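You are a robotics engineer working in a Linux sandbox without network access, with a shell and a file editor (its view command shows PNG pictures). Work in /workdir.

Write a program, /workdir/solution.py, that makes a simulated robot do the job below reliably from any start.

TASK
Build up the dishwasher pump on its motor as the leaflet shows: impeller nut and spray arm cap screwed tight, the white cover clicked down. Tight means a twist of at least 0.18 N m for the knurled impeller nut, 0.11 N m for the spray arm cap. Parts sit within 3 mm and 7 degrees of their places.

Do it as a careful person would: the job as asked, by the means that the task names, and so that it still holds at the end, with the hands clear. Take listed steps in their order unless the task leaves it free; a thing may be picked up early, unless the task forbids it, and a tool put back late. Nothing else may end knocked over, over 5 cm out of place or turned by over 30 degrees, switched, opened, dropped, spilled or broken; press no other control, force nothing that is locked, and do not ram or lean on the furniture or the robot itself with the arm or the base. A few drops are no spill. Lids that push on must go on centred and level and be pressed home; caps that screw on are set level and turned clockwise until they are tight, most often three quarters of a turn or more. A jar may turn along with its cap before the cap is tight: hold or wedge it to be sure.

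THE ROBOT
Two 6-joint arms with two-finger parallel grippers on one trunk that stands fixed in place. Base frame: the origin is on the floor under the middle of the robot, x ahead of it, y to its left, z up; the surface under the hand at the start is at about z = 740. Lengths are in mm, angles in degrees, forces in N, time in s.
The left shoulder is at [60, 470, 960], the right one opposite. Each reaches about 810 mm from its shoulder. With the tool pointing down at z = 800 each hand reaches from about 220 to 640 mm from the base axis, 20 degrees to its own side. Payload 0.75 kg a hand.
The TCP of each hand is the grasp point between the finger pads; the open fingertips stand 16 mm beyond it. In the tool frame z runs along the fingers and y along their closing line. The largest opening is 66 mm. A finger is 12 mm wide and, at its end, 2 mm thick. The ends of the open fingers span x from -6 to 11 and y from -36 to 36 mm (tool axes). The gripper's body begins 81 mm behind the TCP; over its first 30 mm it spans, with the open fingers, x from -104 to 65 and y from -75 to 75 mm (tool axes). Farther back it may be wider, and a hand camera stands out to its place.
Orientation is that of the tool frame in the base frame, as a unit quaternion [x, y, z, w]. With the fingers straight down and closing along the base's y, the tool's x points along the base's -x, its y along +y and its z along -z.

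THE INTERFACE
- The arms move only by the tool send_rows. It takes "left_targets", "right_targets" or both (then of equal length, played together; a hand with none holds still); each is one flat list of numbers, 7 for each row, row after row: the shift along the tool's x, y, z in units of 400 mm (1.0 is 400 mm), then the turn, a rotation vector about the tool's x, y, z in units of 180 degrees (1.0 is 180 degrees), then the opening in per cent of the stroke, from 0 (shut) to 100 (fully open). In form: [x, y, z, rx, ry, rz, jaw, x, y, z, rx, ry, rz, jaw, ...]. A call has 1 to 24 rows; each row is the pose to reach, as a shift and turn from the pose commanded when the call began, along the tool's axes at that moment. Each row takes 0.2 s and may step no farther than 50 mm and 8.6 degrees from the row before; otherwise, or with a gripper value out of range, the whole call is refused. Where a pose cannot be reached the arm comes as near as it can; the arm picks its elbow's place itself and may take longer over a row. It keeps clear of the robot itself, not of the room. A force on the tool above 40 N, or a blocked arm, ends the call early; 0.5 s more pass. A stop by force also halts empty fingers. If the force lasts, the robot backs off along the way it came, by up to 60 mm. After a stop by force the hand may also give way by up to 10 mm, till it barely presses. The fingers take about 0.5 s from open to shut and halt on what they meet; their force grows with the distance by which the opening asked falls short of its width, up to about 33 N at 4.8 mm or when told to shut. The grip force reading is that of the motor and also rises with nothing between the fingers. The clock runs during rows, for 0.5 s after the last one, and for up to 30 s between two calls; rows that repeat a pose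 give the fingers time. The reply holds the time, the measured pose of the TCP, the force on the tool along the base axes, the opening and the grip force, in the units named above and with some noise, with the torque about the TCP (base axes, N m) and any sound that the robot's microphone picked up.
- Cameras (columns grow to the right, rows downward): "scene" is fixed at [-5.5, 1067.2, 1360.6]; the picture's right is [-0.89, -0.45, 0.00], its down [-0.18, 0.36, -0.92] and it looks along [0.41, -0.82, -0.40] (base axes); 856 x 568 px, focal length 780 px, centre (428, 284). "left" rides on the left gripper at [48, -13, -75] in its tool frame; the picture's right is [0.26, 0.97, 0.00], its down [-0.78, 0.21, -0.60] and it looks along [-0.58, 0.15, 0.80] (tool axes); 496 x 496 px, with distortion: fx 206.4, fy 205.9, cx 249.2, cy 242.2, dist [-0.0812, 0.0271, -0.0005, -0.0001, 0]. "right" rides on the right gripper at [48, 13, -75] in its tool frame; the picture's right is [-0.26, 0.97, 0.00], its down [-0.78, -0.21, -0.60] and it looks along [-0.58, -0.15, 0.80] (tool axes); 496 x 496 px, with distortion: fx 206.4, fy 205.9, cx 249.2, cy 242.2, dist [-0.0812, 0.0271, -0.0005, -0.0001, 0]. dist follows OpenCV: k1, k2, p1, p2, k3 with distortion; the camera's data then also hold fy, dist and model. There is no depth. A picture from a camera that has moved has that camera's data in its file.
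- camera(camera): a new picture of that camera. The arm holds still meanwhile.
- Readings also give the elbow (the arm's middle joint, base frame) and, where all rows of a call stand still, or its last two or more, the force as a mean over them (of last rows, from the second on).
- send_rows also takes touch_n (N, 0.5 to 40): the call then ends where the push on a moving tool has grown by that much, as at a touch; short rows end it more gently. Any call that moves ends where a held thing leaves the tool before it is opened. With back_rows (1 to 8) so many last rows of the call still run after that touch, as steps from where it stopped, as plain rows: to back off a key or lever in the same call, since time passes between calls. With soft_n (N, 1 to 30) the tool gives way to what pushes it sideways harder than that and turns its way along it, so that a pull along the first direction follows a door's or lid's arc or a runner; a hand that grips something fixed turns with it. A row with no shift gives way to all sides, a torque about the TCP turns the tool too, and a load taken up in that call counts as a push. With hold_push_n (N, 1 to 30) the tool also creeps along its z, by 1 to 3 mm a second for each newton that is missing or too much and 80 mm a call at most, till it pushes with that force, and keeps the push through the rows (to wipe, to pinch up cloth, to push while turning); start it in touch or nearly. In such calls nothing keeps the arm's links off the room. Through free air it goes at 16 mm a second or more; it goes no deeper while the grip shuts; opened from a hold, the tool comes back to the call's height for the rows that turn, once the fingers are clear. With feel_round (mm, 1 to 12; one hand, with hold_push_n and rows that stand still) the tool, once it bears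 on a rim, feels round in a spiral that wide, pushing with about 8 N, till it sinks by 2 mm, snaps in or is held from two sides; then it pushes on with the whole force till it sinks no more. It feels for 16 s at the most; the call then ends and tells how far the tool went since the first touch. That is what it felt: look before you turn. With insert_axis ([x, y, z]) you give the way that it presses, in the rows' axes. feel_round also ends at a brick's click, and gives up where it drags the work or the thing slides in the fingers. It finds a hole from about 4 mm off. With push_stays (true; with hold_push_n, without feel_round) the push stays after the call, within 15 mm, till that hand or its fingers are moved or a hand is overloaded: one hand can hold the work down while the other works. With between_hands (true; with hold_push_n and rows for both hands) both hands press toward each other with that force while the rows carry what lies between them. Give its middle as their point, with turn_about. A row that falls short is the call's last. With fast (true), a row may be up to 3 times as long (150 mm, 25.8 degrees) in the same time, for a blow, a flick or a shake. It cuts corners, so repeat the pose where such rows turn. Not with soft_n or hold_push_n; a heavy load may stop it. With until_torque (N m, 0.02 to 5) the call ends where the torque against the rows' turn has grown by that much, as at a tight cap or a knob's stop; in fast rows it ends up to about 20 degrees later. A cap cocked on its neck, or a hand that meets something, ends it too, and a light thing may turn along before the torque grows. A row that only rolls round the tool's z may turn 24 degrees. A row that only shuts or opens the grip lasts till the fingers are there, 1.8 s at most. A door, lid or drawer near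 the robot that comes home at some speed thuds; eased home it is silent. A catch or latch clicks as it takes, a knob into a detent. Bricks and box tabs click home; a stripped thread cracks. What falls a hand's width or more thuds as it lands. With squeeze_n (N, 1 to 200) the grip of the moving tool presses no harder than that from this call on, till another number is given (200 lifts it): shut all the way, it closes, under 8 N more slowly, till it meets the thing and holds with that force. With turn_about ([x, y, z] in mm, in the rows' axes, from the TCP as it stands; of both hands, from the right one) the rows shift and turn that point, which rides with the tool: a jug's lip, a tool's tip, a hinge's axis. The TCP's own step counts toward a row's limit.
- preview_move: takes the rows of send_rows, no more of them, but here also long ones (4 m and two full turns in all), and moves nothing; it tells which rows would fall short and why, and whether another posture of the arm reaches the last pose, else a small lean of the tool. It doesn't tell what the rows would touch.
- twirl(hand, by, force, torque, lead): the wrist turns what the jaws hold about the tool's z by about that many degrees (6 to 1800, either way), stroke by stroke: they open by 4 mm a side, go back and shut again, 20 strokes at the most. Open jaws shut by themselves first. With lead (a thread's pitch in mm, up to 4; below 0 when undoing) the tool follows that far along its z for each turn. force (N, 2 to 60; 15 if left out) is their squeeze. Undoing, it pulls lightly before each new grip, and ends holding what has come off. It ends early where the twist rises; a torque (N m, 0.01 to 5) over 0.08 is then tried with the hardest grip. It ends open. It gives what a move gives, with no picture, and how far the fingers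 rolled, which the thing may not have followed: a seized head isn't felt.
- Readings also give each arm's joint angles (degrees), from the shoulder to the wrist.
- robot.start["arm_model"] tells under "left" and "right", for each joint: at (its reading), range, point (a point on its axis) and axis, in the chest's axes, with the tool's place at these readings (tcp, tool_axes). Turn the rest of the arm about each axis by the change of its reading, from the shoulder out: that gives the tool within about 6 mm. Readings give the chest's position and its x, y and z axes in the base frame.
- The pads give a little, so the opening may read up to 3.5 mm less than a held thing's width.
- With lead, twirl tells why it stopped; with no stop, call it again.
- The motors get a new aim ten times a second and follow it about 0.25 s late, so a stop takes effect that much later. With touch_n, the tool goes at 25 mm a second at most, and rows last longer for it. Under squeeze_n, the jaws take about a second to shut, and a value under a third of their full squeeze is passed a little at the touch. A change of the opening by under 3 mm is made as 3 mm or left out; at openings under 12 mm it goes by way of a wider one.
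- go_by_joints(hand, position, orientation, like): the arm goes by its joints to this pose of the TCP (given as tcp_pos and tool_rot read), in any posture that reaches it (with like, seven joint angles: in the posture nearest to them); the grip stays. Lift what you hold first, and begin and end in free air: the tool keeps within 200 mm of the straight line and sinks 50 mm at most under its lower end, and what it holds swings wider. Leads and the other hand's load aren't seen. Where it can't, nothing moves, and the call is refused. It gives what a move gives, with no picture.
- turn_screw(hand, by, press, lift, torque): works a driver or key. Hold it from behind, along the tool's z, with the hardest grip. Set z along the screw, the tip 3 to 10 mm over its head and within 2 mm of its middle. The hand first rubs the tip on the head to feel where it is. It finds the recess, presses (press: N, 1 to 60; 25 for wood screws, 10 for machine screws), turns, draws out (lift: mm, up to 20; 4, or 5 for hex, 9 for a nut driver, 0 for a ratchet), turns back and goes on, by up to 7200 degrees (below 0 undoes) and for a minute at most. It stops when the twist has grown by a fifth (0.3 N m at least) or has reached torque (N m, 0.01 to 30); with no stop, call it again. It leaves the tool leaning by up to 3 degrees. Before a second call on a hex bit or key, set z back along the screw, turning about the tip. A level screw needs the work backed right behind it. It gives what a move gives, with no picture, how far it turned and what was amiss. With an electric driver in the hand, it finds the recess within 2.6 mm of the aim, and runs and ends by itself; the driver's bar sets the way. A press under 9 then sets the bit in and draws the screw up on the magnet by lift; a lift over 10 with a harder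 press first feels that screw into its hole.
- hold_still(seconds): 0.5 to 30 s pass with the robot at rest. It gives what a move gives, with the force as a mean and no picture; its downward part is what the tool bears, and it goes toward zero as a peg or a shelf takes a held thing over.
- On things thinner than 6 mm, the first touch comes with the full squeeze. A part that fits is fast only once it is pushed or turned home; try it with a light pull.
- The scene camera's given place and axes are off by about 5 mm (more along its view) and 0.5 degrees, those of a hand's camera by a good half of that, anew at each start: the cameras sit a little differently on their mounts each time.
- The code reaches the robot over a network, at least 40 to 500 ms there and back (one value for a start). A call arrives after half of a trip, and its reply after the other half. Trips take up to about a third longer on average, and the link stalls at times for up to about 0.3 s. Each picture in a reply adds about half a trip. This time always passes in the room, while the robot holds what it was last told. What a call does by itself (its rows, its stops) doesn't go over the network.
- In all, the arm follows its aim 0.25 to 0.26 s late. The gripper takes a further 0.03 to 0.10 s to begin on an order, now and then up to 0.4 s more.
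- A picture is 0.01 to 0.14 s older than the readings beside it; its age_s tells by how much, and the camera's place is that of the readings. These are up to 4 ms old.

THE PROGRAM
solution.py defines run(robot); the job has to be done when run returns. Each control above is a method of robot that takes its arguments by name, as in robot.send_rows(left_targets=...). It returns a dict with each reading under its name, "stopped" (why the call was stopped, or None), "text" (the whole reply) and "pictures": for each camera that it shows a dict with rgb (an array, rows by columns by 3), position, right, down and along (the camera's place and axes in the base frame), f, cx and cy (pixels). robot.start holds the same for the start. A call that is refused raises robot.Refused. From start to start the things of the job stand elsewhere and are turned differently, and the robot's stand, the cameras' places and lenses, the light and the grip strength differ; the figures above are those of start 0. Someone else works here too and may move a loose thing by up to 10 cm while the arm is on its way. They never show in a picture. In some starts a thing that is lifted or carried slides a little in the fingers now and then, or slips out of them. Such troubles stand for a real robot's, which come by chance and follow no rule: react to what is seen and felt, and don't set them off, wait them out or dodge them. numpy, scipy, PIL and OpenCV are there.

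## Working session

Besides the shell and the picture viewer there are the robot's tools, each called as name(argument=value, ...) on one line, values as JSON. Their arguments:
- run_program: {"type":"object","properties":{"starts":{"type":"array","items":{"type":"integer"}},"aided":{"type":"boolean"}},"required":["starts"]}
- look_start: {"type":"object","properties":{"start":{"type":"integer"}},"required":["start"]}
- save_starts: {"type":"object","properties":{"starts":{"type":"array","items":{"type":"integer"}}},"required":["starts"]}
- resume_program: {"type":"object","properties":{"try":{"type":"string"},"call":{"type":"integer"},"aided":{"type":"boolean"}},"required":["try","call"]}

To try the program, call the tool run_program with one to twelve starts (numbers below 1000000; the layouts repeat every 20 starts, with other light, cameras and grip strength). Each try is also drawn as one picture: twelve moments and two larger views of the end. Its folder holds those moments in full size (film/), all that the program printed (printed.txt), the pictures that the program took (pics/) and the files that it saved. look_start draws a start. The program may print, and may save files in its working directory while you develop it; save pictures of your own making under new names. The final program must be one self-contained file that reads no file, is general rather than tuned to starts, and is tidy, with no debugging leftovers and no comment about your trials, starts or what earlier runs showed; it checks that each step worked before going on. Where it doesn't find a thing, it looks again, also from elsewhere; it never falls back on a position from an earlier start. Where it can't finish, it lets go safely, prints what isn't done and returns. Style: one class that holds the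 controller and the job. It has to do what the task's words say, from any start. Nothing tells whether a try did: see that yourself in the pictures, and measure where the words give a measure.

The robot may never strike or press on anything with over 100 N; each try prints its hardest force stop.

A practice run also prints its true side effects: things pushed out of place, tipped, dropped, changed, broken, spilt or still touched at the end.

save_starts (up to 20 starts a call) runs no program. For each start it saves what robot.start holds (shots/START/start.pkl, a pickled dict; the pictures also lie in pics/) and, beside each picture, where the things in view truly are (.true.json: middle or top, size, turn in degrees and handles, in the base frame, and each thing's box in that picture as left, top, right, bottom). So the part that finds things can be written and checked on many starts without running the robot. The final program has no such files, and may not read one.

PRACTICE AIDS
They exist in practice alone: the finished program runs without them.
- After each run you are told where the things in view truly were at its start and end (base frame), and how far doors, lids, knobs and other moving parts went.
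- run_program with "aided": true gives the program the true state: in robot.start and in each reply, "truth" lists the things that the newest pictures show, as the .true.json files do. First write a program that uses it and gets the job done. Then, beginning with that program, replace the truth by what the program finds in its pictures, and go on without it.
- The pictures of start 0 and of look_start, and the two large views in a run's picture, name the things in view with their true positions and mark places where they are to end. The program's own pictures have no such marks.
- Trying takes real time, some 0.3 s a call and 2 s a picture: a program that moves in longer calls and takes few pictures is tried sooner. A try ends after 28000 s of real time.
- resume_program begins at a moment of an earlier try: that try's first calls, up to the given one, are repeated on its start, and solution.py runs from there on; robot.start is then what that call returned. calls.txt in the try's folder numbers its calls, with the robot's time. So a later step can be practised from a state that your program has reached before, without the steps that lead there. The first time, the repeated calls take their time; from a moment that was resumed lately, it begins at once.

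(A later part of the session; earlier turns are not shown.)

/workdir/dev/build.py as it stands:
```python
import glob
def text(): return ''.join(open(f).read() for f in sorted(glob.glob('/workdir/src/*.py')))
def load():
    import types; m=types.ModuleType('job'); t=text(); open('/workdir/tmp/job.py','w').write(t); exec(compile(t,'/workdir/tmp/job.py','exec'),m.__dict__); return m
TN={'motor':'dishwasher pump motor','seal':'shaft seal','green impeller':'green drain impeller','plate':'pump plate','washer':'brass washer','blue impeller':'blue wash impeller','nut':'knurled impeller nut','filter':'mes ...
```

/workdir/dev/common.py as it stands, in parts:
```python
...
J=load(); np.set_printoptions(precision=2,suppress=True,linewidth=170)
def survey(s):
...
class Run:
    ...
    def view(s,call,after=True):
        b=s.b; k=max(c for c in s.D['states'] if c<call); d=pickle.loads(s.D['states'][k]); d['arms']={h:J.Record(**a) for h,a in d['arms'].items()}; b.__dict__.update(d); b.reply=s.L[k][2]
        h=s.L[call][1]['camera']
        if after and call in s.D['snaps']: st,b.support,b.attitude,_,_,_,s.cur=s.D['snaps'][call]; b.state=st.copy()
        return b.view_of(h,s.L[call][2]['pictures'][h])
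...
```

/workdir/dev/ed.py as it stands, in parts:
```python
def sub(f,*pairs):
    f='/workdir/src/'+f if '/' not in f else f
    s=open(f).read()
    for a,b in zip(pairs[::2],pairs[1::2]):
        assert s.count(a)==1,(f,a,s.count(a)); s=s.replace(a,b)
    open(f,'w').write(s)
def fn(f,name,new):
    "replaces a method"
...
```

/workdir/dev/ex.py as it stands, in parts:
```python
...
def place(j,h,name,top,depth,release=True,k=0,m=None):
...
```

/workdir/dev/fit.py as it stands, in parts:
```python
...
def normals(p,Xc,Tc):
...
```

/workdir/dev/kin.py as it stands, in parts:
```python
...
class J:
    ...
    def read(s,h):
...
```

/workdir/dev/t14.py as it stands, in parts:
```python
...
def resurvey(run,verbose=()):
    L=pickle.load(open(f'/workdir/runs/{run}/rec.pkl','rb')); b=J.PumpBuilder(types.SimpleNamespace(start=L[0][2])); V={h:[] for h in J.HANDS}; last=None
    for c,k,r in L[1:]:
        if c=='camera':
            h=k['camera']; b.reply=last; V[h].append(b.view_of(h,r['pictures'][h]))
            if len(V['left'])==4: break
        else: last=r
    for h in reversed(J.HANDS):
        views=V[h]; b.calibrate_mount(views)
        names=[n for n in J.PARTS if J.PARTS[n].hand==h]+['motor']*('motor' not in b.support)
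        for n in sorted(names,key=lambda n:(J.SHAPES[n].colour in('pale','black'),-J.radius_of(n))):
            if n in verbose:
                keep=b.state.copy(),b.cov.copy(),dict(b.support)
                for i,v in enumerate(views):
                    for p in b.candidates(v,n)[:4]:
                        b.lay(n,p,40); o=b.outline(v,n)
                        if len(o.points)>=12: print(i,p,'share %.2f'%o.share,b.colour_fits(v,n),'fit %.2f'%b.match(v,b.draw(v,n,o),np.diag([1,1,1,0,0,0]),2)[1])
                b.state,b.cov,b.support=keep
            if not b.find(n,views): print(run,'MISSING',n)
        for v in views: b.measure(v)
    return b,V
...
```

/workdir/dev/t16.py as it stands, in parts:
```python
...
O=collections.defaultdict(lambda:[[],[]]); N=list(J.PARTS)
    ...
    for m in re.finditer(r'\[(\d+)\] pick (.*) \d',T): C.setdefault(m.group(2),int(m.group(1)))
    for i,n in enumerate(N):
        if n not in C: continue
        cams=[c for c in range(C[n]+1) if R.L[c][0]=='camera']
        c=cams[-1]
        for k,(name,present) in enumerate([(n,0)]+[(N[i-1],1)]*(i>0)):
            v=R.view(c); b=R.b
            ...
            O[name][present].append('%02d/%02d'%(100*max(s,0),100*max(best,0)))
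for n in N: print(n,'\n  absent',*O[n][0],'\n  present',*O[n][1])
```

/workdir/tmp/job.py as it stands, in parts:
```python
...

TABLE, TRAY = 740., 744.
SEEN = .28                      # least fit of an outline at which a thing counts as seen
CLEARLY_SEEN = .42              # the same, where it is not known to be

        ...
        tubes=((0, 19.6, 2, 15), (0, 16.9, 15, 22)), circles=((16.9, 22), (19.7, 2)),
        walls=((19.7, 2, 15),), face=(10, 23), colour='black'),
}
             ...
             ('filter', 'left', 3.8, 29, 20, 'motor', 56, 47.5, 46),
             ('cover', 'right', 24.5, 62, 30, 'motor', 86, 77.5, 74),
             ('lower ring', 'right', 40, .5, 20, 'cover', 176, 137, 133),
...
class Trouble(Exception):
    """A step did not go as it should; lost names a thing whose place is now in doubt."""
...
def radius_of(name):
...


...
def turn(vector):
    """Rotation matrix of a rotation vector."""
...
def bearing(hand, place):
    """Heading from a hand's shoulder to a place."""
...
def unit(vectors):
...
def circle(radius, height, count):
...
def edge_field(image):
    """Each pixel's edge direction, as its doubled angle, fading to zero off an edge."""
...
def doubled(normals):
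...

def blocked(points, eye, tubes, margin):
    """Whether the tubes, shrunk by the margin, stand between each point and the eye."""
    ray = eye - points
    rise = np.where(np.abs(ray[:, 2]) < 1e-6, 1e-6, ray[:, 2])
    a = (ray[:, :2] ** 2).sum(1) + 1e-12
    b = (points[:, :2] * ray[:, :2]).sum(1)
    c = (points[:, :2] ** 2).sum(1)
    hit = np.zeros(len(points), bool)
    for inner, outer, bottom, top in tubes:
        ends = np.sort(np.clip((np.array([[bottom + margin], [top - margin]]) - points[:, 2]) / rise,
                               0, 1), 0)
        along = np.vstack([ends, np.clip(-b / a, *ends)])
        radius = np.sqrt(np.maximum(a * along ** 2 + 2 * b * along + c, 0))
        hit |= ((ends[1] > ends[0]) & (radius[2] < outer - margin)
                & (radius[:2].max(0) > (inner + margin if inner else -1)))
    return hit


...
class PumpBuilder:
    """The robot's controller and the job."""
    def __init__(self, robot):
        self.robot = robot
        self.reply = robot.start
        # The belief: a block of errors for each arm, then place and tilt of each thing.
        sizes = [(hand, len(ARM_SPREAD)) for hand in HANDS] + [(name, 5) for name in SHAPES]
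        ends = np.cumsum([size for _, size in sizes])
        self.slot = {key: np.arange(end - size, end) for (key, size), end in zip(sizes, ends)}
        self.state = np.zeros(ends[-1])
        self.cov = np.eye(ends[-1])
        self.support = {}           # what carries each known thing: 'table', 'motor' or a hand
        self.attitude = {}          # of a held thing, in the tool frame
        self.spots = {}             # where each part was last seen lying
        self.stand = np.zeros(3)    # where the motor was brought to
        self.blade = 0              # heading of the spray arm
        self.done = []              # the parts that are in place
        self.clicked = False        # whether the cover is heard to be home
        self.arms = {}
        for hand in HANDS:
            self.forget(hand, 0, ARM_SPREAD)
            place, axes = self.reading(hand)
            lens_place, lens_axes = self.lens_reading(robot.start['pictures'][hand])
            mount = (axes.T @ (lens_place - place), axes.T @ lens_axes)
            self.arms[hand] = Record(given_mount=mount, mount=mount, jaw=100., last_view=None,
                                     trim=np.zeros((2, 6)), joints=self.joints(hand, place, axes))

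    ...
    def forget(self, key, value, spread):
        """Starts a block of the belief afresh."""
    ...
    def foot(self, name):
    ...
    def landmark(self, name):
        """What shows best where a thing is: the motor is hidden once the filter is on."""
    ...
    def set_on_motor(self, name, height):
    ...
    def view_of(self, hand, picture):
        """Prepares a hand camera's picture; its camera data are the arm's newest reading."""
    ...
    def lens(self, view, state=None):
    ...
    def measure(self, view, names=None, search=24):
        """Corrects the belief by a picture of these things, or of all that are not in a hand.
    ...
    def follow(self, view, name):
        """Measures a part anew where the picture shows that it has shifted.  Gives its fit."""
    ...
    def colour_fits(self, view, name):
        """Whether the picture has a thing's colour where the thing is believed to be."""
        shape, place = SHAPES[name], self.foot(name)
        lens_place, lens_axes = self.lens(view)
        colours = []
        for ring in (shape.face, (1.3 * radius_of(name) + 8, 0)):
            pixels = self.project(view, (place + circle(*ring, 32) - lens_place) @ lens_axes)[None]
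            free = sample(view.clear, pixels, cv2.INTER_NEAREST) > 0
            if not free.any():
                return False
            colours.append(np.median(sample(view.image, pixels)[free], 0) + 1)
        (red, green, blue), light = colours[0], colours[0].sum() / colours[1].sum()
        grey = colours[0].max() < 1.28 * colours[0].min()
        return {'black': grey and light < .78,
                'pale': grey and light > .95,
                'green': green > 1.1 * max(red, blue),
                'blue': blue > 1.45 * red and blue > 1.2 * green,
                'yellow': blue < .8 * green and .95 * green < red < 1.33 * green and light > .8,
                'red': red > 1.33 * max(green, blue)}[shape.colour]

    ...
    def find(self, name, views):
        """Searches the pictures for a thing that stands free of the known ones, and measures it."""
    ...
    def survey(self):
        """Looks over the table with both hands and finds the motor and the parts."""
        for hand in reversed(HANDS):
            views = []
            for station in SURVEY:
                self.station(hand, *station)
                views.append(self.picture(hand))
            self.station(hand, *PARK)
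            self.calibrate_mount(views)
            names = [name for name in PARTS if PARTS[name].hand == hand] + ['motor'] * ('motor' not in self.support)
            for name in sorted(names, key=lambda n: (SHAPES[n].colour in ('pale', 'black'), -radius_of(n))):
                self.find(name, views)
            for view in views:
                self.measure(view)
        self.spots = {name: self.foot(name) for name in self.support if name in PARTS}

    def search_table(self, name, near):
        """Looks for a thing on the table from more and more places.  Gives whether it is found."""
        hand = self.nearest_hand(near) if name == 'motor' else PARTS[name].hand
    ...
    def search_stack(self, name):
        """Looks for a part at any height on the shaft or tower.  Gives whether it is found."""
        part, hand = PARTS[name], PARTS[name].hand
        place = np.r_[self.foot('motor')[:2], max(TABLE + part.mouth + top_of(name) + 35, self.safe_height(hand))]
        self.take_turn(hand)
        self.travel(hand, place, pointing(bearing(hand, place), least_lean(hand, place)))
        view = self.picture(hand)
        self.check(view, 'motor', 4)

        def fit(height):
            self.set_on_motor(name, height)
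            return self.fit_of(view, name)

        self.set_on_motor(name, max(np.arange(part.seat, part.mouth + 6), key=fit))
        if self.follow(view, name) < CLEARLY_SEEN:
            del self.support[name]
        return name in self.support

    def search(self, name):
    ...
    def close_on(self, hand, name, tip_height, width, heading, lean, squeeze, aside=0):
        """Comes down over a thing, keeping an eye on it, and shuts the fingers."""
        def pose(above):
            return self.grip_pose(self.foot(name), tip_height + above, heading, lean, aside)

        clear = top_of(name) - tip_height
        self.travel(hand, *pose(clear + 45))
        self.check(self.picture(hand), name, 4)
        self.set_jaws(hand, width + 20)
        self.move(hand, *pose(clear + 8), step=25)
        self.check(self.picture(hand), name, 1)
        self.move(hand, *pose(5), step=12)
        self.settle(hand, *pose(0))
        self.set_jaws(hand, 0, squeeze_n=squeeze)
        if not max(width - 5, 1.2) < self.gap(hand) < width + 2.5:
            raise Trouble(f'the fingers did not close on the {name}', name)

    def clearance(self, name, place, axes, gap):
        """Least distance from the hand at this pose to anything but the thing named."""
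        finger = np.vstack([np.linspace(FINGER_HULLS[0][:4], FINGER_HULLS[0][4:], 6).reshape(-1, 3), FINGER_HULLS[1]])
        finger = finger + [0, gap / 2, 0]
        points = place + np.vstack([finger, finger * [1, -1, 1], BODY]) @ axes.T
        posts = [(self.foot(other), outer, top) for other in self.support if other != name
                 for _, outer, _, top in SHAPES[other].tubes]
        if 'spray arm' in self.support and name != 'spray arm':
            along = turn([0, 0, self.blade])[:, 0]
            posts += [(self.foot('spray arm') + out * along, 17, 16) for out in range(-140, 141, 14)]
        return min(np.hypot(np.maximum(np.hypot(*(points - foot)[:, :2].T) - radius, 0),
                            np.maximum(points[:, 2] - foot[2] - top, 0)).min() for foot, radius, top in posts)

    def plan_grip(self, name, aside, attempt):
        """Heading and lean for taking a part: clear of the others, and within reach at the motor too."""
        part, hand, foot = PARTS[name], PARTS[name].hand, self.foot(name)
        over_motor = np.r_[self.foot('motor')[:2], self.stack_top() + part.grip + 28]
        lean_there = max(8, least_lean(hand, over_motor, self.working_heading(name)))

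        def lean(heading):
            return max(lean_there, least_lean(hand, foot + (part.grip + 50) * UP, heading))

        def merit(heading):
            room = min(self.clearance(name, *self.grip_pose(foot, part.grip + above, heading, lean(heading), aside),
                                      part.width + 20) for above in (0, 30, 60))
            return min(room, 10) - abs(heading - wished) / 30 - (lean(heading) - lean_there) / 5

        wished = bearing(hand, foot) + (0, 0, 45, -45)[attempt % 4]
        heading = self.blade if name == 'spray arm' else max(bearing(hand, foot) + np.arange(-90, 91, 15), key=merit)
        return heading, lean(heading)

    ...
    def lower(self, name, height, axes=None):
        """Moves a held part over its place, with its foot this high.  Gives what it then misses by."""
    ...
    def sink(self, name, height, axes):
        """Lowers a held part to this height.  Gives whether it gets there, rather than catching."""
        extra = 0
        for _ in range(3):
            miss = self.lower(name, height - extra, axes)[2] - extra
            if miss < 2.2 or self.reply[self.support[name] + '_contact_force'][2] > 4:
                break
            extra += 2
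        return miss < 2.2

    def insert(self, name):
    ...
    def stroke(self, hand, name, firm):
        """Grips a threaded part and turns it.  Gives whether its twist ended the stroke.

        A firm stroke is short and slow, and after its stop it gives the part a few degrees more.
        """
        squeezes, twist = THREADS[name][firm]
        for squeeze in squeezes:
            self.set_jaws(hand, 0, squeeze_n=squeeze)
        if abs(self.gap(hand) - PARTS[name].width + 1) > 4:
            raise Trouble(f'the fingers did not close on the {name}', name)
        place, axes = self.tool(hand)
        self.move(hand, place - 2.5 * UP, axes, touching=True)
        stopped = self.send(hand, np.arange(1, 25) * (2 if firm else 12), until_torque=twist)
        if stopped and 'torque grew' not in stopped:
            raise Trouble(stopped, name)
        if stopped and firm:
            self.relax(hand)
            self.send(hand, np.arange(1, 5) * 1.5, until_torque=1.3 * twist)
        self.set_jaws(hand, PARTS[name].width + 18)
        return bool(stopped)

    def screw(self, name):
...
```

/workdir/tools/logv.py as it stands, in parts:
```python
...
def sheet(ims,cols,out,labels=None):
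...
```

```bash
cd /workdir/dev && cat ed.py && cp -r ../src ../src_v1 && python3 - <<'E'
from ed import *
sub('a_head','''TABLE, TRAY = 740., 744.
''','''TABLE, TRAY, RIM = 740., 744., 752.     # heights of the table, a tray's floor and its rim
TRAY_SPAN = np.array([158., 163.])      # from a tray's middle to that of its rim
''')
sub('b_model','''        self.stand = np.zeros(3) ''','''        self.trays = {}             # middle and axes of each hand's tray
        self.stand = np.zeros(3) ''')
fn('c_vision','candidates','''    def from_above(self, view, low, high, height, cell):
        """The edges that a picture shows in a level rectangle with these corners."""
        lens_place, lens_axes = self.lens(view)
        plane = lens_axes.T @ np.c_[[cell, 0, 0], [0, cell, 0], np.r_[low, height] - lens_place]
        maps = cv2.initUndistortRectifyMap(view.matrix, view.dist, np.linalg.inv(plane), np.eye(3),
                                           tuple(((high - low) / cell).astype(int)), cv2.CV_32FC1)
        field = edge_field(cv2.remap(view.image, *maps, cv2.INTER_LINEAR))
        return field * cv2.remap(view.clear, *maps, cv2.INTER_NEAREST)[..., None]

    def candidates(self, view, name):
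        """Places on the table where the picture shows circles like the thing's."""
        low, high = np.array(REGIONS[PARTS[name].hand if name in PARTS else name])
        mark = self.landmark(name)
        shape, cell, margin = SHAPES[mark], 1.25, radius_of(name) + 5
        ground = TRAY if name != 'motor' else TABLE if mark == name else TABLE + PARTS[mark].seat
        votes = 0
        for height in {height for _, height in shape.circles}:
            field = self.from_above(view, low - margin, high + margin, ground + height, cell)
            for radius in (abs(r) / cell for r, z in shape.circles if z == height):
                grid = square_grid(int(radius) + 2)
                band = np.exp(-(np.linalg.norm(grid, axis=2) - radius) ** 2)
                votes = votes + correlate(field, unit(grid), band / band.sum() * np.sqrt(radius))
        peaks = np.argwhere((votes == cv2.dilate(votes, np.ones((9, 9), np.uint8))) & (votes > 0))
        peaks = peaks[np.argsort(-votes[tuple(peaks.T)])]
        places = low - margin + cell * peaks[:40, ::-1]
        return places[((places > low) & (places < high)).all(1)][:15]

    def find_tray(self, views):
        """Middle and axes of the tray whose rim a hand's pictures show best."""
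        low, high = np.array(REGIONS[views[0].hand])
        cell = 2.5
        field = sum(self.from_above(view, low - 30, high + 30, RIM - 2, cell) for view in views)
        grid = cell * square_grid(int(np.linalg.norm(TRAY_SPAN) / cell) + 2)

        def fit(heading):
            axes = turn([0, 0, heading])[:2, :2]
            beyond = np.abs(grid @ axes) - TRAY_SPAN
            votes = correlate(field, axes.T[beyond.argmax(2)], np.exp(-(beyond.max(2) / 3) ** 2))
            _, score, _, peak = cv2.minMaxLoc(votes)
            return score, low - 30 + cell * np.array(peak), axes

        return max(map(fit, np.arange(-90, 90)), key=lambda result: result[0])[1:]
''')
sub('a_head','''def blocked(points''','''def square_grid(half):
    return np.dstack(np.meshgrid(*[np.arange(-half, half + 1.)] * 2))


def correlate(field, normals, weights):
    """How well the edges around each pixel agree with a pattern of weighted normals."""
    kernel = doubled(normals) * weights[..., None]
    return sum(cv2.filter2D(field[..., k], -1, kernel[..., k], borderType=cv2.BORDER_CONSTANT) for k in (0, 1))


def blocked(points''')
E
cat > t17.py <<'E'
from t14 import *
import glob,os
for run in sys.argv[1:]:
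    try: b,V=resurvey(run)
    except Exception as e: print(run,repr(e)); continue
    L=pickle.load(open(f'/workdir/runs/{run}/rec.pkl','rb')); T={}
    for c,k,r in L[:40]:
        for t in r.get('truth') or []: T.setdefault(t['name'],t)
    o=[]
    for h,n in (('left','wide pump tray'),('right','spray arm tray')):
        t0=time.time(); m,A=b.find_tray(V[h]); t=T[n]; o.append('%s %5.1f (%.1fs)'%(m-t['centre'][:2],(np.degrees(np.arctan2(A[1,0],A[0,0]))-t['yaw']+90)%180-90,time.time()-t0))
    print(run,*o)
E
export OMP_NUM_THREADS=1; python3 t17.py 040_start0 047_start1 047_start13 050_start44 050_start51 052_start62 052_start63 052_start65 052_start66 017_start27 017_start28 017_start29
```

```text
def sub(f,*pairs):
    f='/workdir/src/'+f if '/' not in f else f
    s=open(f).read()
    for a,b in zip(pairs[::2],pairs[1::2]):
        assert s.count(a)==1,(f,a,s.count(a)); s=s.replace(a,b)
    open(f,'w').write(s)
def fn(f,name,new):
    "replaces a method"
    import re
    f='/workdir/src/'+f; s=open(f).read(); a=s.index('    def '+name+'('); m=re.search(r'\n\n    (def |@|# ---)|\n\n\ndef |\Z',s[a:]); 
    open(f,'w').write(s[:a]+new.strip('\n')+s[a+m.start():])Traceback (most recent call last):
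  File "<stdin>", line 2, in <module>
  File "/workdir/dev/ed.py", line 3, in sub
    s=open(f).read()
      ~~~~^^^
FileNotFoundError: [Errno 2] No such file or directory: '/workdir/src/a_head'
Traceback (most recent call last):
  File "/workdir/dev/t17.py", line 11, in <module>
    t0=time.time(); m,A=b.find_tray(V[h]); t=T[n]; o.append('%s %5.1f (%.1fs)'%(m-t['centre'][:2],(np.degrees(np.arctan2(A[1,0],A[0,0]))-t['yaw']+90)%180-90,time.time()-t0))
                        ^^^^^^^^^^^
AttributeError: 'PumpBuilder' object has no attribute 'find_tray'
```

```bash
cd /workdir/dev && sed -i "s#f='/workdir/src/'+f if '/' not in f else f#f='/workdir/src/'+f.removesuffix('.py')+'.py' if '/' not in f else f#; s#f='/workdir/src/'+f; s=#f='/workdir/src/'+f.removesuffix('.py')+'.py'; s=#" ed.py && python3 - <<'E'
from ed import *
sub('a_head','''TABLE, TRAY = 740., 744.
''','''TABLE, TRAY, RIM = 740., 744., 752.     # heights of the table, a tray's floor and its rim
TRAY_SPAN = np.array([158., 163.])      # from a tray's middle to that of its rim
''')
sub('b_model','''        self.stand = np.zeros(3) ''','''        self.trays = {}             # middle and axes of each hand's tray
        self.stand = np.zeros(3) ''') if 'self.stand = np.zeros(3)' in open('/workdir/src/b_model.py').read() else print('where?')
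fn('c_vision','candidates','''    def from_above(self, view, low, high, height, cell):
        """The edges that a picture shows in a level rectangle with these corners."""
        lens_place, lens_axes = self.lens(view)
        plane = lens_axes.T @ np.c_[[cell, 0, 0], [0, cell, 0], np.r_[low, height] - lens_place]
        maps = cv2.initUndistortRectifyMap(view.matrix, view.dist, np.linalg.inv(plane), np.eye(3),
                                           tuple(((high - low) / cell).astype(int)), cv2.CV_32FC1)
        field = edge_field(cv2.remap(view.image, *maps, cv2.INTER_LINEAR))
        return field * cv2.remap(view.clear, *maps, cv2.INTER_NEAREST)[..., None]

    def candidates(self, view, name):
        """Places on the table where the picture shows circles like the thing's."""
        low, high = np.array(REGIONS[PARTS[name].hand if name in PARTS else name])
        mark = self.landmark(name)
        shape, cell, margin = SHAPES[mark], 1.25, radius_of(name) + 5
        ground = TRAY if name != 'motor' else TABLE if mark == name else TABLE + PARTS[mark].seat
        votes = 0
        for height in {height for _, height in shape.circles}:
            field = self.from_above(view, low - margin, high + margin, ground + height, cell)
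            for radius in (abs(r) / cell for r, z in shape.circles if z == height):
                grid = square_grid(int(radius) + 2)
                band = np.exp(-(np.linalg.norm(grid, axis=2) - radius) ** 2)
                votes = votes + correlate(field, unit(grid), band / band.sum() * np.sqrt(radius))
        peaks = np.argwhere((votes == cv2.dilate(votes, np.ones((9, 9), np.uint8))) & (votes > 0))
        peaks = peaks[np.argsort(-votes[tuple(peaks.T)])]
        places = low - margin + cell * peaks[:40, ::-1]
        return places[((places > low) & (places < high)).all(1)][:15]

    def find_tray(self, views):
        """Middle and axes of the tray whose rim a hand's pictures show best."""
        low, high = np.array(REGIONS[views[0].hand])
        cell = 2.5
        field = sum(self.from_above(view, low - 30, high + 30, RIM - 2, cell) for view in views)
        grid = cell * square_grid(int(np.linalg.norm(TRAY_SPAN) / cell) + 2)

        def fit(heading):
            axes = turn([0, 0, heading])[:2, :2]
            beyond = np.abs(grid @ axes) - TRAY_SPAN
            votes = correlate(field, axes.T[beyond.argmax(2)], np.exp(-(beyond.max(2) / 3) ** 2))
            _, score, _, peak = cv2.minMaxLoc(votes)
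            return score, low - 30 + cell * np.array(peak), axes

        return max(map(fit, np.arange(-90, 90)), key=lambda result: result[0])[1:]
''')
sub('a_head','''def blocked(points''','''def square_grid(half):
    return np.dstack(np.meshgrid(*[np.arange(-half, half + 1.)] * 2))


def correlate(field, normals, weights):
    """How well the edges around each pixel agree with a pattern of weighted normals."""
    kernel = doubled(normals) * weights[..., None]
    return sum(cv2.filter2D(field[..., k], -1, kernel[..., k], borderType=cv2.BORDER_CONSTANT) for k in (0, 1))


def blocked(points''')
E
grep -n 'self.trays' ../src/*.py; export OMP_NUM_THREADS=1; python3 t17.py 040_start0 047_start1 047_start13 050_start44 050_start51 052_start62 052_start63 052_start65 052_start66 017_start27 017_start28 017_start29
```

```text
../src/b_model.py:16:        self.trays = {}             # middle and axes of each hand's tray
040_start0 [5.  5.5]   0.0 (2.5s) [5.  6.5]   0.0 (2.7s)
047_start1 MISSING motor
047_start1 MISSING cover
047_start1 [ 2.5 -4.5]   0.0 (2.8s) [-6. -4.]   0.0 (2.6s)
047_start13 [-7.   8.5]   0.0 (2.9s) [-10.   2.]   1.0 (2.7s)
050_start44 [ 4.  -4.5]   0.0 (2.5s) [-6. -5.]   0.0 (2.8s)
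050_start51 [5.5 1.5]   0.0 (2.6s) [3.5 1. ]  -1.0 (2.9s)
052_start62 [4.5 6. ]  -1.0 (2.3s) [ 3. -5.]   0.0 (3.3s)
052_start63 MISSING motor
052_start63 [5. 8.]   0.0 (2.5s) [ 7.5 -0.5]   0.0 (3.5s)
052_start65 [0.  6.5]   0.0 (3.2s) [3.5 1.5]   0.0 (2.9s)
052_start66 MISSING motor
052_start66 [12.   1.5]   0.0 (2.5s) [16.5 -3.5]   0.0 (2.8s)
017_start27 IndexError('list index out of range')
017_start28 IndexError('list index out of range')
017_start29 IndexError('list index out of range')
```

```bash
cd /workdir/dev && cat > t17.py <<'E'
from t14 import *
import glob,os
ims=[]
for run in sys.argv[1:]:
    b,V=resurvey(run)
    L=pickle.load(open(f'/workdir/runs/{run}/rec.pkl','rb')); T={}
    for c,k,r in L[:30]:
        for t in r.get('truth') or []: T.setdefault(t['name'],t)
    o=[]
    for h,n in (('left','wide pump tray'),('right','spray arm tray')):
        m,A=b.find_tray(V[h]); t=T[n]; E=np.array([b.foot(p)[:2]-T[TN[p]]['centre'][:2] for p in J.PARTS if J.PARTS[p].hand==h and p in b.support and 'ring' not in p]); e=np.median(E,0)
        o.append('%s %4.1f parts %s'%((m-t['centre'][:2]-e).round(0),(np.degrees(np.arctan2(A[1,0],A[0,0]))-t['yaw']+90)%180-90,e.round(0)))
        if len(ims)<4:
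            low,high=m-200,m+200; f=sum(b.from_above(v,low,high,750,1.) for v in V[h]); im=np.clip(np.linalg.norm(f,axis=2)*100,0,255).astype(np.uint8); im=np.dstack([im]*3)
            for s in np.linspace(-1,1,9):
                for p in ([s,1],[s,-1],[1,s],[-1,s]): cv2.circle(im,tuple((200+A@(J.TRAY_SPAN*p)).round().astype(int)),1,(255,0,0),-1)
            ims.append(im)
    print(run,*o)
sheet(ims,4,'/workdir/tmp/s.png',list(range(4)))
E
export OMP_NUM_THREADS=1; rm -f ../tmp/s.png; python3 t17.py 052_start63 052_start66 040_start0 047_start1 047_start13 050_start44 050_start51 052_start62  052_start65
```

```text
052_start63 MISSING motor
052_start63 [5. 4.]  0.0 parts [-0.  4.] [4. 0.]  0.0 parts [ 4. -1.]
052_start66 MISSING motor
052_start66 [ 5. -1.]  0.0 parts [7. 2.] [ 3. -2.]  0.0 parts [13. -1.]
040_start0 [3. 5.]  0.0 parts [2. 1.] [4. 6.]  0.0 parts [1. 1.]
047_start1 MISSING motor
047_start1 MISSING cover
047_start1 [-0.  0.]  0.0 parts [ 3. -5.] [-8.  0.]  0.0 parts [ 2. -4.]
047_start13 [2. 7.]  0.0 parts [-9.  1.] [-6. -0.]  1.0 parts [-4.  2.]
050_start44 [ 1. -2.]  0.0 parts [ 3. -3.] [-7. -2.]  0.0 parts [ 1. -3.]
050_start51 [4. 4.]  0.0 parts [ 2. -3.] [3. 2.] -1.0 parts [ 1. -1.]
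052_start62 [6. 6.] -1.0 parts [-1.  0.] [ 5. -3.]  0.0 parts [-2. -2.]
052_start65 [-0.  5.]  0.0 parts [0. 1.] [4. 2.]  0.0 parts [-1. -0.]
```

View /workdir/tmp/s.png

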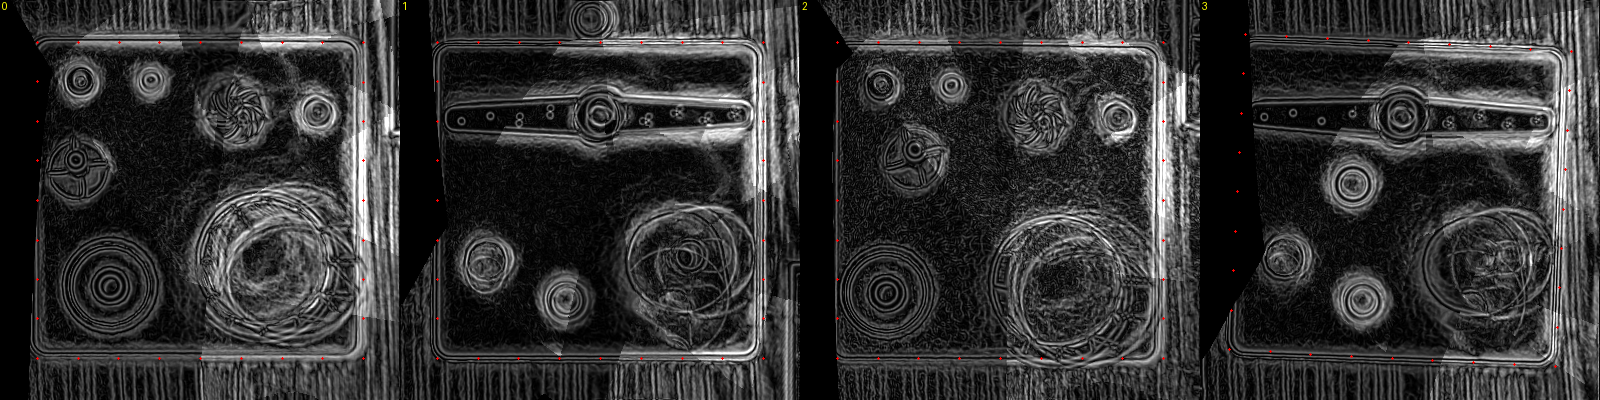

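```bash
cd /workdir/dev && python3 - <<'E'
from ed import *
sub('c_vision','''            votes = correlate(field, axes.T[beyond.argmax(2)], np.exp(-(beyond.max(2) / 3) ** 2))
''','''            off = np.square(beyond.max(2))
            votes = correlate(field, axes.T[beyond.argmax(2)], np.exp(-off / 25) - np.exp(-off / 100) / 2)
''','np.linalg.norm(TRAY_SPAN) / cell) + 2','np.linalg.norm(TRAY_SPAN) / cell) + 6','np.arange(-90, 90)), key','np.arange(-90, 90, 1.5)), key')
E
export OMP_NUM_THREADS=1; python3 t17.py 052_start63 052_start66 040_start0 047_start1 047_start13 050_start44 050_start51 052_start62  052_start65 | grep -v MISS
```

```text
052_start63 [5. 4.]  0.0 parts [-0.  4.] [4. 0.]  0.0 parts [ 4. -1.]
052_start66 [5. 4.]  0.0 parts [7. 2.] [  8. -50.] 87.0 parts [13. -1.]
040_start0 [1. 5.]  0.0 parts [2. 1.] [-6.  6.]  0.5 parts [1. 1.]
047_start1 [2. 3.]  0.0 parts [ 3. -5.] [-11.  -2.]  1.0 parts [ 2. -4.]
047_start13 [-0.  7.] -0.5 parts [-9.  1.] [-6.  5.]  1.5 parts [-4.  2.]
050_start44 [ 1. -2.]  0.0 parts [ 3. -3.] [-7. -2.] -0.5 parts [ 1. -3.]
050_start51 [1. 4.]  0.0 parts [ 2. -3.] [-52. -41.]  0.0 parts [ 1. -1.]
052_start62 [3. 6.] -1.0 parts [-1.  0.] [ 5. -3.]  0.0 parts [-2. -2.]
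052_start65 [2. 5.]  0.0 parts [0. 1.] [ -1. -36.] -89.0 parts [-1. -0.]
```

```bash
cd /workdir/dev && python3 - <<'E'
from ed import *
sub('c_vision','''            off = np.square(beyond.max(2))
            votes = correlate(field, axes.T[beyond.argmax(2)], np.exp(-off / 25) - np.exp(-off / 100) / 2)
''','''            votes = correlate(field, axes.T[beyond.argmax(2)], np.exp(-(beyond.max(2) / 5) ** 2))
''','np.linalg.norm(TRAY_SPAN) / cell) + 6','np.linalg.norm(TRAY_SPAN) / cell) + 4')
E
cat > t18.py <<'E'
from t14 import *
for run in sys.argv[1:]:
    b,V=resurvey(run); o=[]
    L=pickle.load(open(f'/workdir/runs/{run}/rec.pkl','rb')); T={}
    for c,k,r in L[:30]:
        for t in r.get('truth') or []: T.setdefault(t['name'],t)
    for h,n in (('left','wide pump tray'),('right','spray arm tray')):
        best=[0]; real=J.correlate
        def spy(*a): v=real(*a); best[0]=np.maximum(best[0],v); return v
        J.correlate=spy; m,A=b.find_tray(V[h]); J.correlate=real; v=best[0]; y,x=np.unravel_index(v.argmax(),v.shape); top=v.max(); v[max(y-8,0):y+9,max(x-8,0):x+9]=0
        t=T[n]; e=np.median([b.foot(p)[:2]-T[TN[p]]['centre'][:2] for p in J.PARTS if J.PARTS[p].hand==h and p in b.support and 'ring' not in p],0)
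        o.append('%s %.1f %.0f/%.0f'%((m-t['centre'][:2]-e).round(0),(np.degrees(np.arctan2(A[1,0],A[0,0]))-t['yaw']+90)%180-90,top,v.max()))
    print(run,*o)
E
export OMP_NUM_THREADS=1; python3 t18.py 052_start63 052_start66 040_start0 047_start1 047_start13 050_start44 050_start51 052_start62  052_start65 | grep -v MISS
```

```text
052_start63 [5. 2.] 0.0 1577/1273 [4. 0.] 0.0 1444/997
052_start66 [5. 2.] 0.0 1632/1127 [ 3. -2.] 0.0 1292/990
040_start0 [1. 5.] 0.0 1576/1323 [-6.  3.] 0.5 1351/935
047_start1 [-0.  0.] 0.0 1741/1258 [-8. -2.] 1.0 1556/1191
047_start13 [-0.  5.] -0.5 1836/1493 [-6.  2.] 1.5 1526/1169
050_start44 [1. 1.] 0.0 1546/1179 [-5. -2.] -0.5 1751/1237
050_start51 [1. 4.] 0.0 1760/1197 [ 3. -1.] -1.5 1334/959
052_start62 [3. 3.] -1.0 1382/1231 [ 5. -3.] 0.0 1441/995
052_start65 [-0.  3.] 0.0 1450/1265 [2. 2.] -0.5 1375/912
```

```bash
cd /workdir/dev && python3 - <<'E'
from ed import *
fn('b_model','lay','''    def beyond_rim(self, points):
        """How far outside the nearest tray each point lies; below zero it is in the tray."""
        return np.min([(np.abs((points[..., :2] - middle) @ axes) - TRAY_SPAN).max(-1)
                       for middle, axes in self.trays.values()], 0)

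    def lay(self, name, place, spread):
        """Notes a thing as standing loose near this place, on a tray or on the table."""
        self.support[name] = 'table'
        on_tray = name in PARTS and (PARTS[name].hand not in self.trays or self.beyond_rim(place) < 0)
        height, tilt = (.01, .1) if name == 'motor' else (1.5, 1) if self.spots else (1.2, .1)
        self.forget(name, [place[0], place[1], TRAY if on_tray else TABLE, 0, 0],
                    [spread, spread, height, tilt, tilt])
''')
sub('d_motion','''                self.find(name, views)
            for view in views:
''','''                self.find(name, views)
            self.trays[hand] = self.find_tray(views)
            for name in names:
                if name in PARTS and name in self.support and self.beyond_rim(self.foot(name)) > 0:
                    self.lay(name, self.foot(name), 10)
            for view in views:
''','''        self.set_on_motor(name, max(np.arange(part.seat, part.mouth + 6), key=fit))
        if self.follow(view, name) < CLEARLY_SEEN:
            del self.support[name]
        return name in self.support
''','''        seated = fit(part.seat)
        self.set_on_motor(name, max(np.arange(part.seat, part.mouth + 6), key=fit))
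        best = self.follow(view, name)
        if best < CLEARLY_SEEN or not self.colour_fits(view, name):
            del self.support[name]
        elif seated > .6 * best:
            self.set_on_motor(name, part.seat)
        return name in self.support
''')
sub('a_head','CLEARLY_SEEN = .42 ','CLEARLY_SEEN = .35 ',"('cover', 'right', 24.5,","('cover', 'right', 25,")
sub('c_vision','''        grey = colours[0].max() < 1.28 * colours[0].min()
''','''        grey = colours[0].max() < 1.28 * colours[0].min()
        if self.support[name] == 'motor' and name not in ('filter', 'cap') and shape.colour in ('black', 'pale'):
            return grey                 # there it is no darker or lighter than what lies around it
''')
sub('e_job','< width + 2.5:','< width + 1.5:',
'''        return min(np.hypot(np.maximum(np.hypot(*(points - foot)[:, :2].T) - radius, 0),
                            np.maximum(points[:, 2] - foot[2] - top, 0)).min() for foot, radius, top in posts)
''','''        room = min(np.hypot(np.maximum(np.hypot(*(points - foot)[:, :2].T) - radius, 0),
                            np.maximum(points[:, 2] - foot[2] - top, 0)).min() for foot, radius, top in posts)
        short_of_rim = self.beyond_rim(points[points[:, 2] < RIM + 8]) * np.sign(self.beyond_rim(self.foot(name)))
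        return min([room, *(short_of_rim - 8)])
''','"""Least distance from the hand at this pose to anything but the thing named."""',
'''"""Least distance from the hand at this pose to anything but the thing named.

        It is below zero where a finger is across a tray's rim from the thing.
        """''',
'(0, 0, 45, -45)[attempt % 4]','(0, 0, 45, -45, 90, -90)[attempt % 6]',
'''        heading = self.blade if name == 'spray arm' else max(bearing(hand, foot) + np.arange(-90, 91, 15), key=merit)
''','''        heading = self.blade if name == 'spray arm' else max(bearing(hand, foot) + np.arange(-90, 91, 6), key=merit)
''','''        extra = 0
        for _ in range(3):
            miss = self.lower(name, height - extra, axes)[2] - extra
            if miss < 2.2 or self.reply[self.support[name] + '_contact_force'][2] > 4:
                break
            extra += 2
        return miss < 2.2
''','''        extra = 0
        for _ in range(3):
            miss = self.lower(name, height - extra, axes)[2] - extra
            if miss < 2.2 or self.reply[self.support[name] + '_contact_force'][2] > 4:
                break
            extra += 2
        return miss < 2.2 or name in THREADS and height + miss < PARTS[name].mouth - .5
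''','''        if stopped and 'torque grew' not in stopped:
            raise Trouble(stopped, name)
        if stopped and firm:
''','''        tight = 'torque grew' in (stopped or '')
        if stopped and not tight and 'left the tool' not in stopped:
            raise Trouble(stopped, name)
        if tight and firm:
''','''        return bool(stopped)
''','''        return tight
''')
E
sed -i 's/O\[name\]\[present\].append(.*/O[name][present].append("%02d%s"%(100*max(best,0),"+" if b.colour_fits(v,name) else "-"))/' t16.py
python3 - <<'E'
import re
s=open('/workdir/dev/t16.py').read()
s=s.replace("for n in N: print(n,'\\n  absent',*O[n][0],'\\n  present',*O[n][1])","for n in N: print(n,'absent',*O[n][0],' present',*O[n][1])")
s=s.replace("    for i,n in enumerate(N):\n        if n not in C: continue","    C['end']=len(R.L)-1\n    for i,n in enumerate(N+['end']):\n        if n not in C: continue").replace("enumerate([(n,0)]+","enumerate([(n,0)]*(n!='end')+")
open('/workdir/dev/t16.py','w').write(s)
E
export OMP_NUM_THREADS=1; python3 t16.py 050_start44 050_start51 052_start62 052_start65 052_start66 040_start0 047_start1 047_start13
```

```text
seal absent 07+ 11+ 16+ 10+ 17+ 12+ 20+ 09+  present 43+ 54+ 49+ 53+ 43+ 57+ 47+ 57+
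green impeller absent 30- 35- 22- 38- 23- 35- 28- 39-  present 58+ 58+ 52+ 63+ 54+ 60+ 57+ 58+
plate absent 29+ 29+ 26+ 26+ 26- 27+ 27+ 29+  present 80+ 81+ 80+ 79+ 75+ 78+ 79+ 80+
washer absent 55- 46- 61- 56- 69- 69- 66- 73-  present 66+ 62+ 62+ 63+ 59+ 55+ 64+ 62+
blue impeller absent 24- 27- 22- 23- 20- 23- 24- 24-  present 49+ 47+ 51+ 48+ 48+ 49+ 52+ 50+
nut absent 16- 07- 16- 14- 18- 14- 15- 05-  present 59+ 46+ 53+ 56+ 61+ 60+ 62+ 55+
filter absent 27- 32- 32- 31- 28- 39- 30- 32-  present 82+ 75+ 75+ 82+ 74+ 69+ 79+
cover absent 21- 18- 26- 15- 24+ 20+ 17+  present 52+ 52+ 55+ 45+ 45+ 65+ 54+ 59+
lower ring absent 20- 23- 22- 39- 11- 27- 19- 24-  present 56+ 63+ 67+ 65+ 64+ 65+ 67+ 66+
spray arm absent 21- 26+ 29+ 23+ 25+ 32+ 22+ 26+  present 48+ 46+ 54+ 40+ 47+ 52+ 35+ 42+
upper ring absent 22- 35- 39- 28- 35- 43- 25- 36-  present 64+ 66+ 65+ 66+ 68+ 70+ 54+ 62+
cap absent 30- 44- 44+ 47+ 39- 45- 40- 44-  present 72+ 71+ 70+ 61+ 64+ 72+ 66+ 62+
```

```bash
cd /workdir/dev && python3 - <<'E'
from ed import *
sub('a_head',"face=(10, 23), colour='black'","face=(13.5, 22), colour='black'")
E
export OMP_NUM_THREADS=1; python3 t16.py 050_start44 050_start51 052_start62 052_start65 052_start66 040_start0 047_start1 047_start13 | tail -1
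cat > t19.py <<'E'
"offline: the survey as the program does it, then the planned grips"
from common import *
for run in sys.argv[1:]:
    L=pickle.load(open(f'/workdir/runs/{run}/rec.pkl','rb')); b=J.PumpBuilder(types.SimpleNamespace(start=L[0][2]))
    cams=iter([i for i,l in enumerate(L) if l[0]=='camera'])
    def picture(h):
        i=next(cams); b.reply=L[i-1][2]; return b.view_of(h,L[i][2]['pictures'][h])
    b.picture=picture; b.station=lambda *a:None; t0=time.time(); b.survey(); t1=time.time()
    miss=[n for n in J.SHAPES if n not in b.support]; b.lay('motor',[340,0],1); o=[]
    for n,p in J.PARTS.items():
        if n in b.support:
            h,l=b.plan_grip(n,J.SHAPES[n].face[0] if n=='filter' else 0,0); d=h-J.bearing(p.hand,b.foot(n))
            if abs(d)>1 and n!='spray arm' or b.beyond_rim(b.foot(n))>0: o.append(f'{n} {d:.0f} h{h:.0f} l{l} z{b.foot(n)[2]:.0f} rim{b.beyond_rim(b.foot(n)):.0f};')
            b.support.pop(n)
    print(run,miss,*o,'%.0fs %.0fs'%(t1-t0,time.time()-t1))
E
python3 t19.py 052_start63 050_start44 050_start51 052_start62 052_start65 052_start66 040_start0 047_start1 047_start13
```

```text
cap absent 30- 44- 44- 47- 39- 45- 40- 44-  present 72+ 71+ 70+ 61+ 64+ 72+ 66+ 62+
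052_start63 [] washer -6 h-45 l8 z744 rim-41; lower ring 12 h57 l8 z746 rim-60; upper ring 78 h88 l8 z740 rim26; 20s 1s
050_start44 [] seal -6 h-35 l8 z744 rim-47; plate 24 h27 l8 z744 rim-46; 19s 1s
050_start51 [] washer -72 h-121 l8 z743 rim-30; 14s 1s
052_start62 [] washer -6 h-53 l8 z743 rim-41; lower ring 12 h37 l8 z744 rim-134; 19s 1s
052_start65 [] seal -6 h-55 l8 z744 rim-35; washer -18 h-61 l8 z743 rim-35; lower ring 24 h39 l8 z744 rim-119; 18s 1s
052_start66 [] seal -6 h-49 l8 z743 rim-33; washer -30 h-66 l8 z744 rim-32; 20s 1s
040_start0 [] seal -6 h-52 l8 z745 rim-31; washer -36 h-77 l8 z744 rim-29; 19s 1s
047_start1 ['cover'] seal -18 h-55 l8 z744 rim-38; washer -24 h-56 l8 z743 rim-38; lower ring 6 h43 l8 z745 rim-46; 17s 1s
047_start13 [] seal -12 h-56 l8 z746 rim-37; washer -30 h-70 l8 z741 rim-31; 14s 1s
```

```bash
cd /workdir/dev && python3 - <<'E'
from ed import *
sub('e_job','RIM + 8]','RIM]','(short_of_rim - 8)','(short_of_rim - 4)')
import pickle,numpy as np
for run in '050_start51 040_start0 052_start66 047_start13 052_start63'.split():
    L=pickle.load(open(f'/workdir/runs/{run}/rec.pkl','rb')); T={}
    for c,k,r in L[:30]:
        for t in r.get('truth') or []: T.setdefault(t['name'],t)
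    print(run,T['brass washer']['centre'],T['wide pump tray']['centre'],T['wide pump tray']['yaw'])
E
export OMP_NUM_THREADS=1; python3 t19.py 052_start63 050_start51 052_start66 040_start0  047_start13
```

```text
050_start51 [432.0, 51.0, 748.0] [477.0, 166.0, 746.0] -90.0
040_start0 [480.0, 107.0, 748.0] [525.0, 222.0, 746.0] -90.0
052_start66 [388.0, 221.0, 748.0] [433.0, 336.0, 746.0] -90.0
047_start13 [489.0, 125.0, 748.0] [537.0, 239.0, 746.0] -91.0
052_start63 [380.0, 207.0, 748.0] [425.0, 322.0, 746.0] -90.0
052_start63 [] lower ring 12 h57 l8 z746 rim-60; upper ring 72 h82 l8 z740 rim26; 19s 1s
050_start51 [] washer -90 h-139 l8 z743 rim-30; 17s 1s
052_start66 [] seal -6 h-49 l8 z743 rim-33; washer -18 h-54 l8 z744 rim-32; 11s 1s
040_start0 [] seal -24 h-70 l8 z745 rim-31; washer -24 h-65 l8 z744 rim-29; 10s 1s
047_start13 [] washer -18 h-58 l8 z741 rim-31; 10s 1s
```

```bash
cd /workdir/dev && python3 - <<'E'
from ed import *
sub('d_motion','''            self.trays[hand] = self.find_tray(views)
            for name in names:
                if name in PARTS and name in self.support and self.beyond_rim(self.foot(name)) > 0:
                    self.lay(name, self.foot(name), 10)
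            for view in views:
                self.measure(view)
''','''            for view in views:
                self.measure(view)
            self.trays[hand] = self.find_tray(views)
            for name in set(PARTS) & set(names) & set(self.support):
                if self.beyond_rim(self.foot(name)) > 0:
                    self.find(name, views)
''')
E
sed -i "s/if abs(d)>1 and n!='spray arm' or/if n=='washer' or abs(d)>1 and n!='spray arm' or/" t19.py
export OMP_NUM_THREADS=1; python3 t19.py 052_start63 050_start51 052_start66 040_start0  047_start13; cat >> t19.py <<'E'
    T={}
    for c,k,r in L[:30]:
        for t in r.get('truth') or []: T.setdefault(t['name'],t)
    print('  tray',b.trays['left'][0]-T['wide pump tray']['centre'][:2],b.trays['left'][1][0],*[(n[:4],(b.spots[n][:2]-T[TN[n]]['centre'][:2]).round(0).tolist()) for n in b.spots if J.PARTS[n].hand=='left'])
E
python3 t19.py 050_start51 040_start0
```

```text
052_start63 [] washer 0 h-39 l8 z744 rim-41; lower ring 12 h57 l8 z746 rim-60; upper ring 72 h81 l8 z741 rim26; 12s 1s
050_start51 [] washer -90 h-139 l8 z743 rim-38; 10s 1s
052_start66 [] washer 0 h-36 l8 z744 rim-41; 11s 1s
040_start0 [] seal -30 h-76 l8 z745 rim-38; washer 0 h-41 l8 z744 rim-38; 10s 1s
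047_start13 [] washer -6 h-46 l8 z741 rim-35; 10s 1s
050_start51 [] washer -90 h-139 l8 z743 rim-38; 11s 1s
  tray [3.  1.5] [0. 1.] ('blue', [1.0, -3.0]) ('gree', [2.0, -3.0]) ('wash', [2.0, -4.0]) ('filt', [3.0, -4.0]) ('plat', [3.0, -2.0]) ('seal', [1.0, -2.0]) ('nut', [1.0, -4.0])
040_start0 [] seal -30 h-76 l8 z745 rim-38; washer 0 h-41 l8 z744 rim-38; 10s 1s
  tray [2.5 5.5] [0. 1.] ('blue', [1.0, 1.0]) ('gree', [2.0, 0.0]) ('wash', [2.0, 0.0]) ('filt', [2.0, 1.0]) ('plat', [2.0, 1.0]) ('seal', [1.0, 1.0]) ('nut', [1.0, 1.0])
```

```bash
cd /workdir/dev && python3 - <<'E'
from ed import *
sub('d_motion','''            for name in set(PARTS) & set(names) & set(self.support):
                if self.beyond_rim(self.foot(name)) > 0:
                    self.find(name, views)
''','''            for name in names:
                if name in PARTS and name in self.support and self.beyond_rim(self.foot(name)) > 0:
                    self.find(name, views)      # once more, at the height of the table
''')
E
cd ..; cat solution.py
```

```text
import sys; sys.path.insert(0,'/workdir/dev'); import harness
harness.J.ATTEMPTS=4
from harness import run
```

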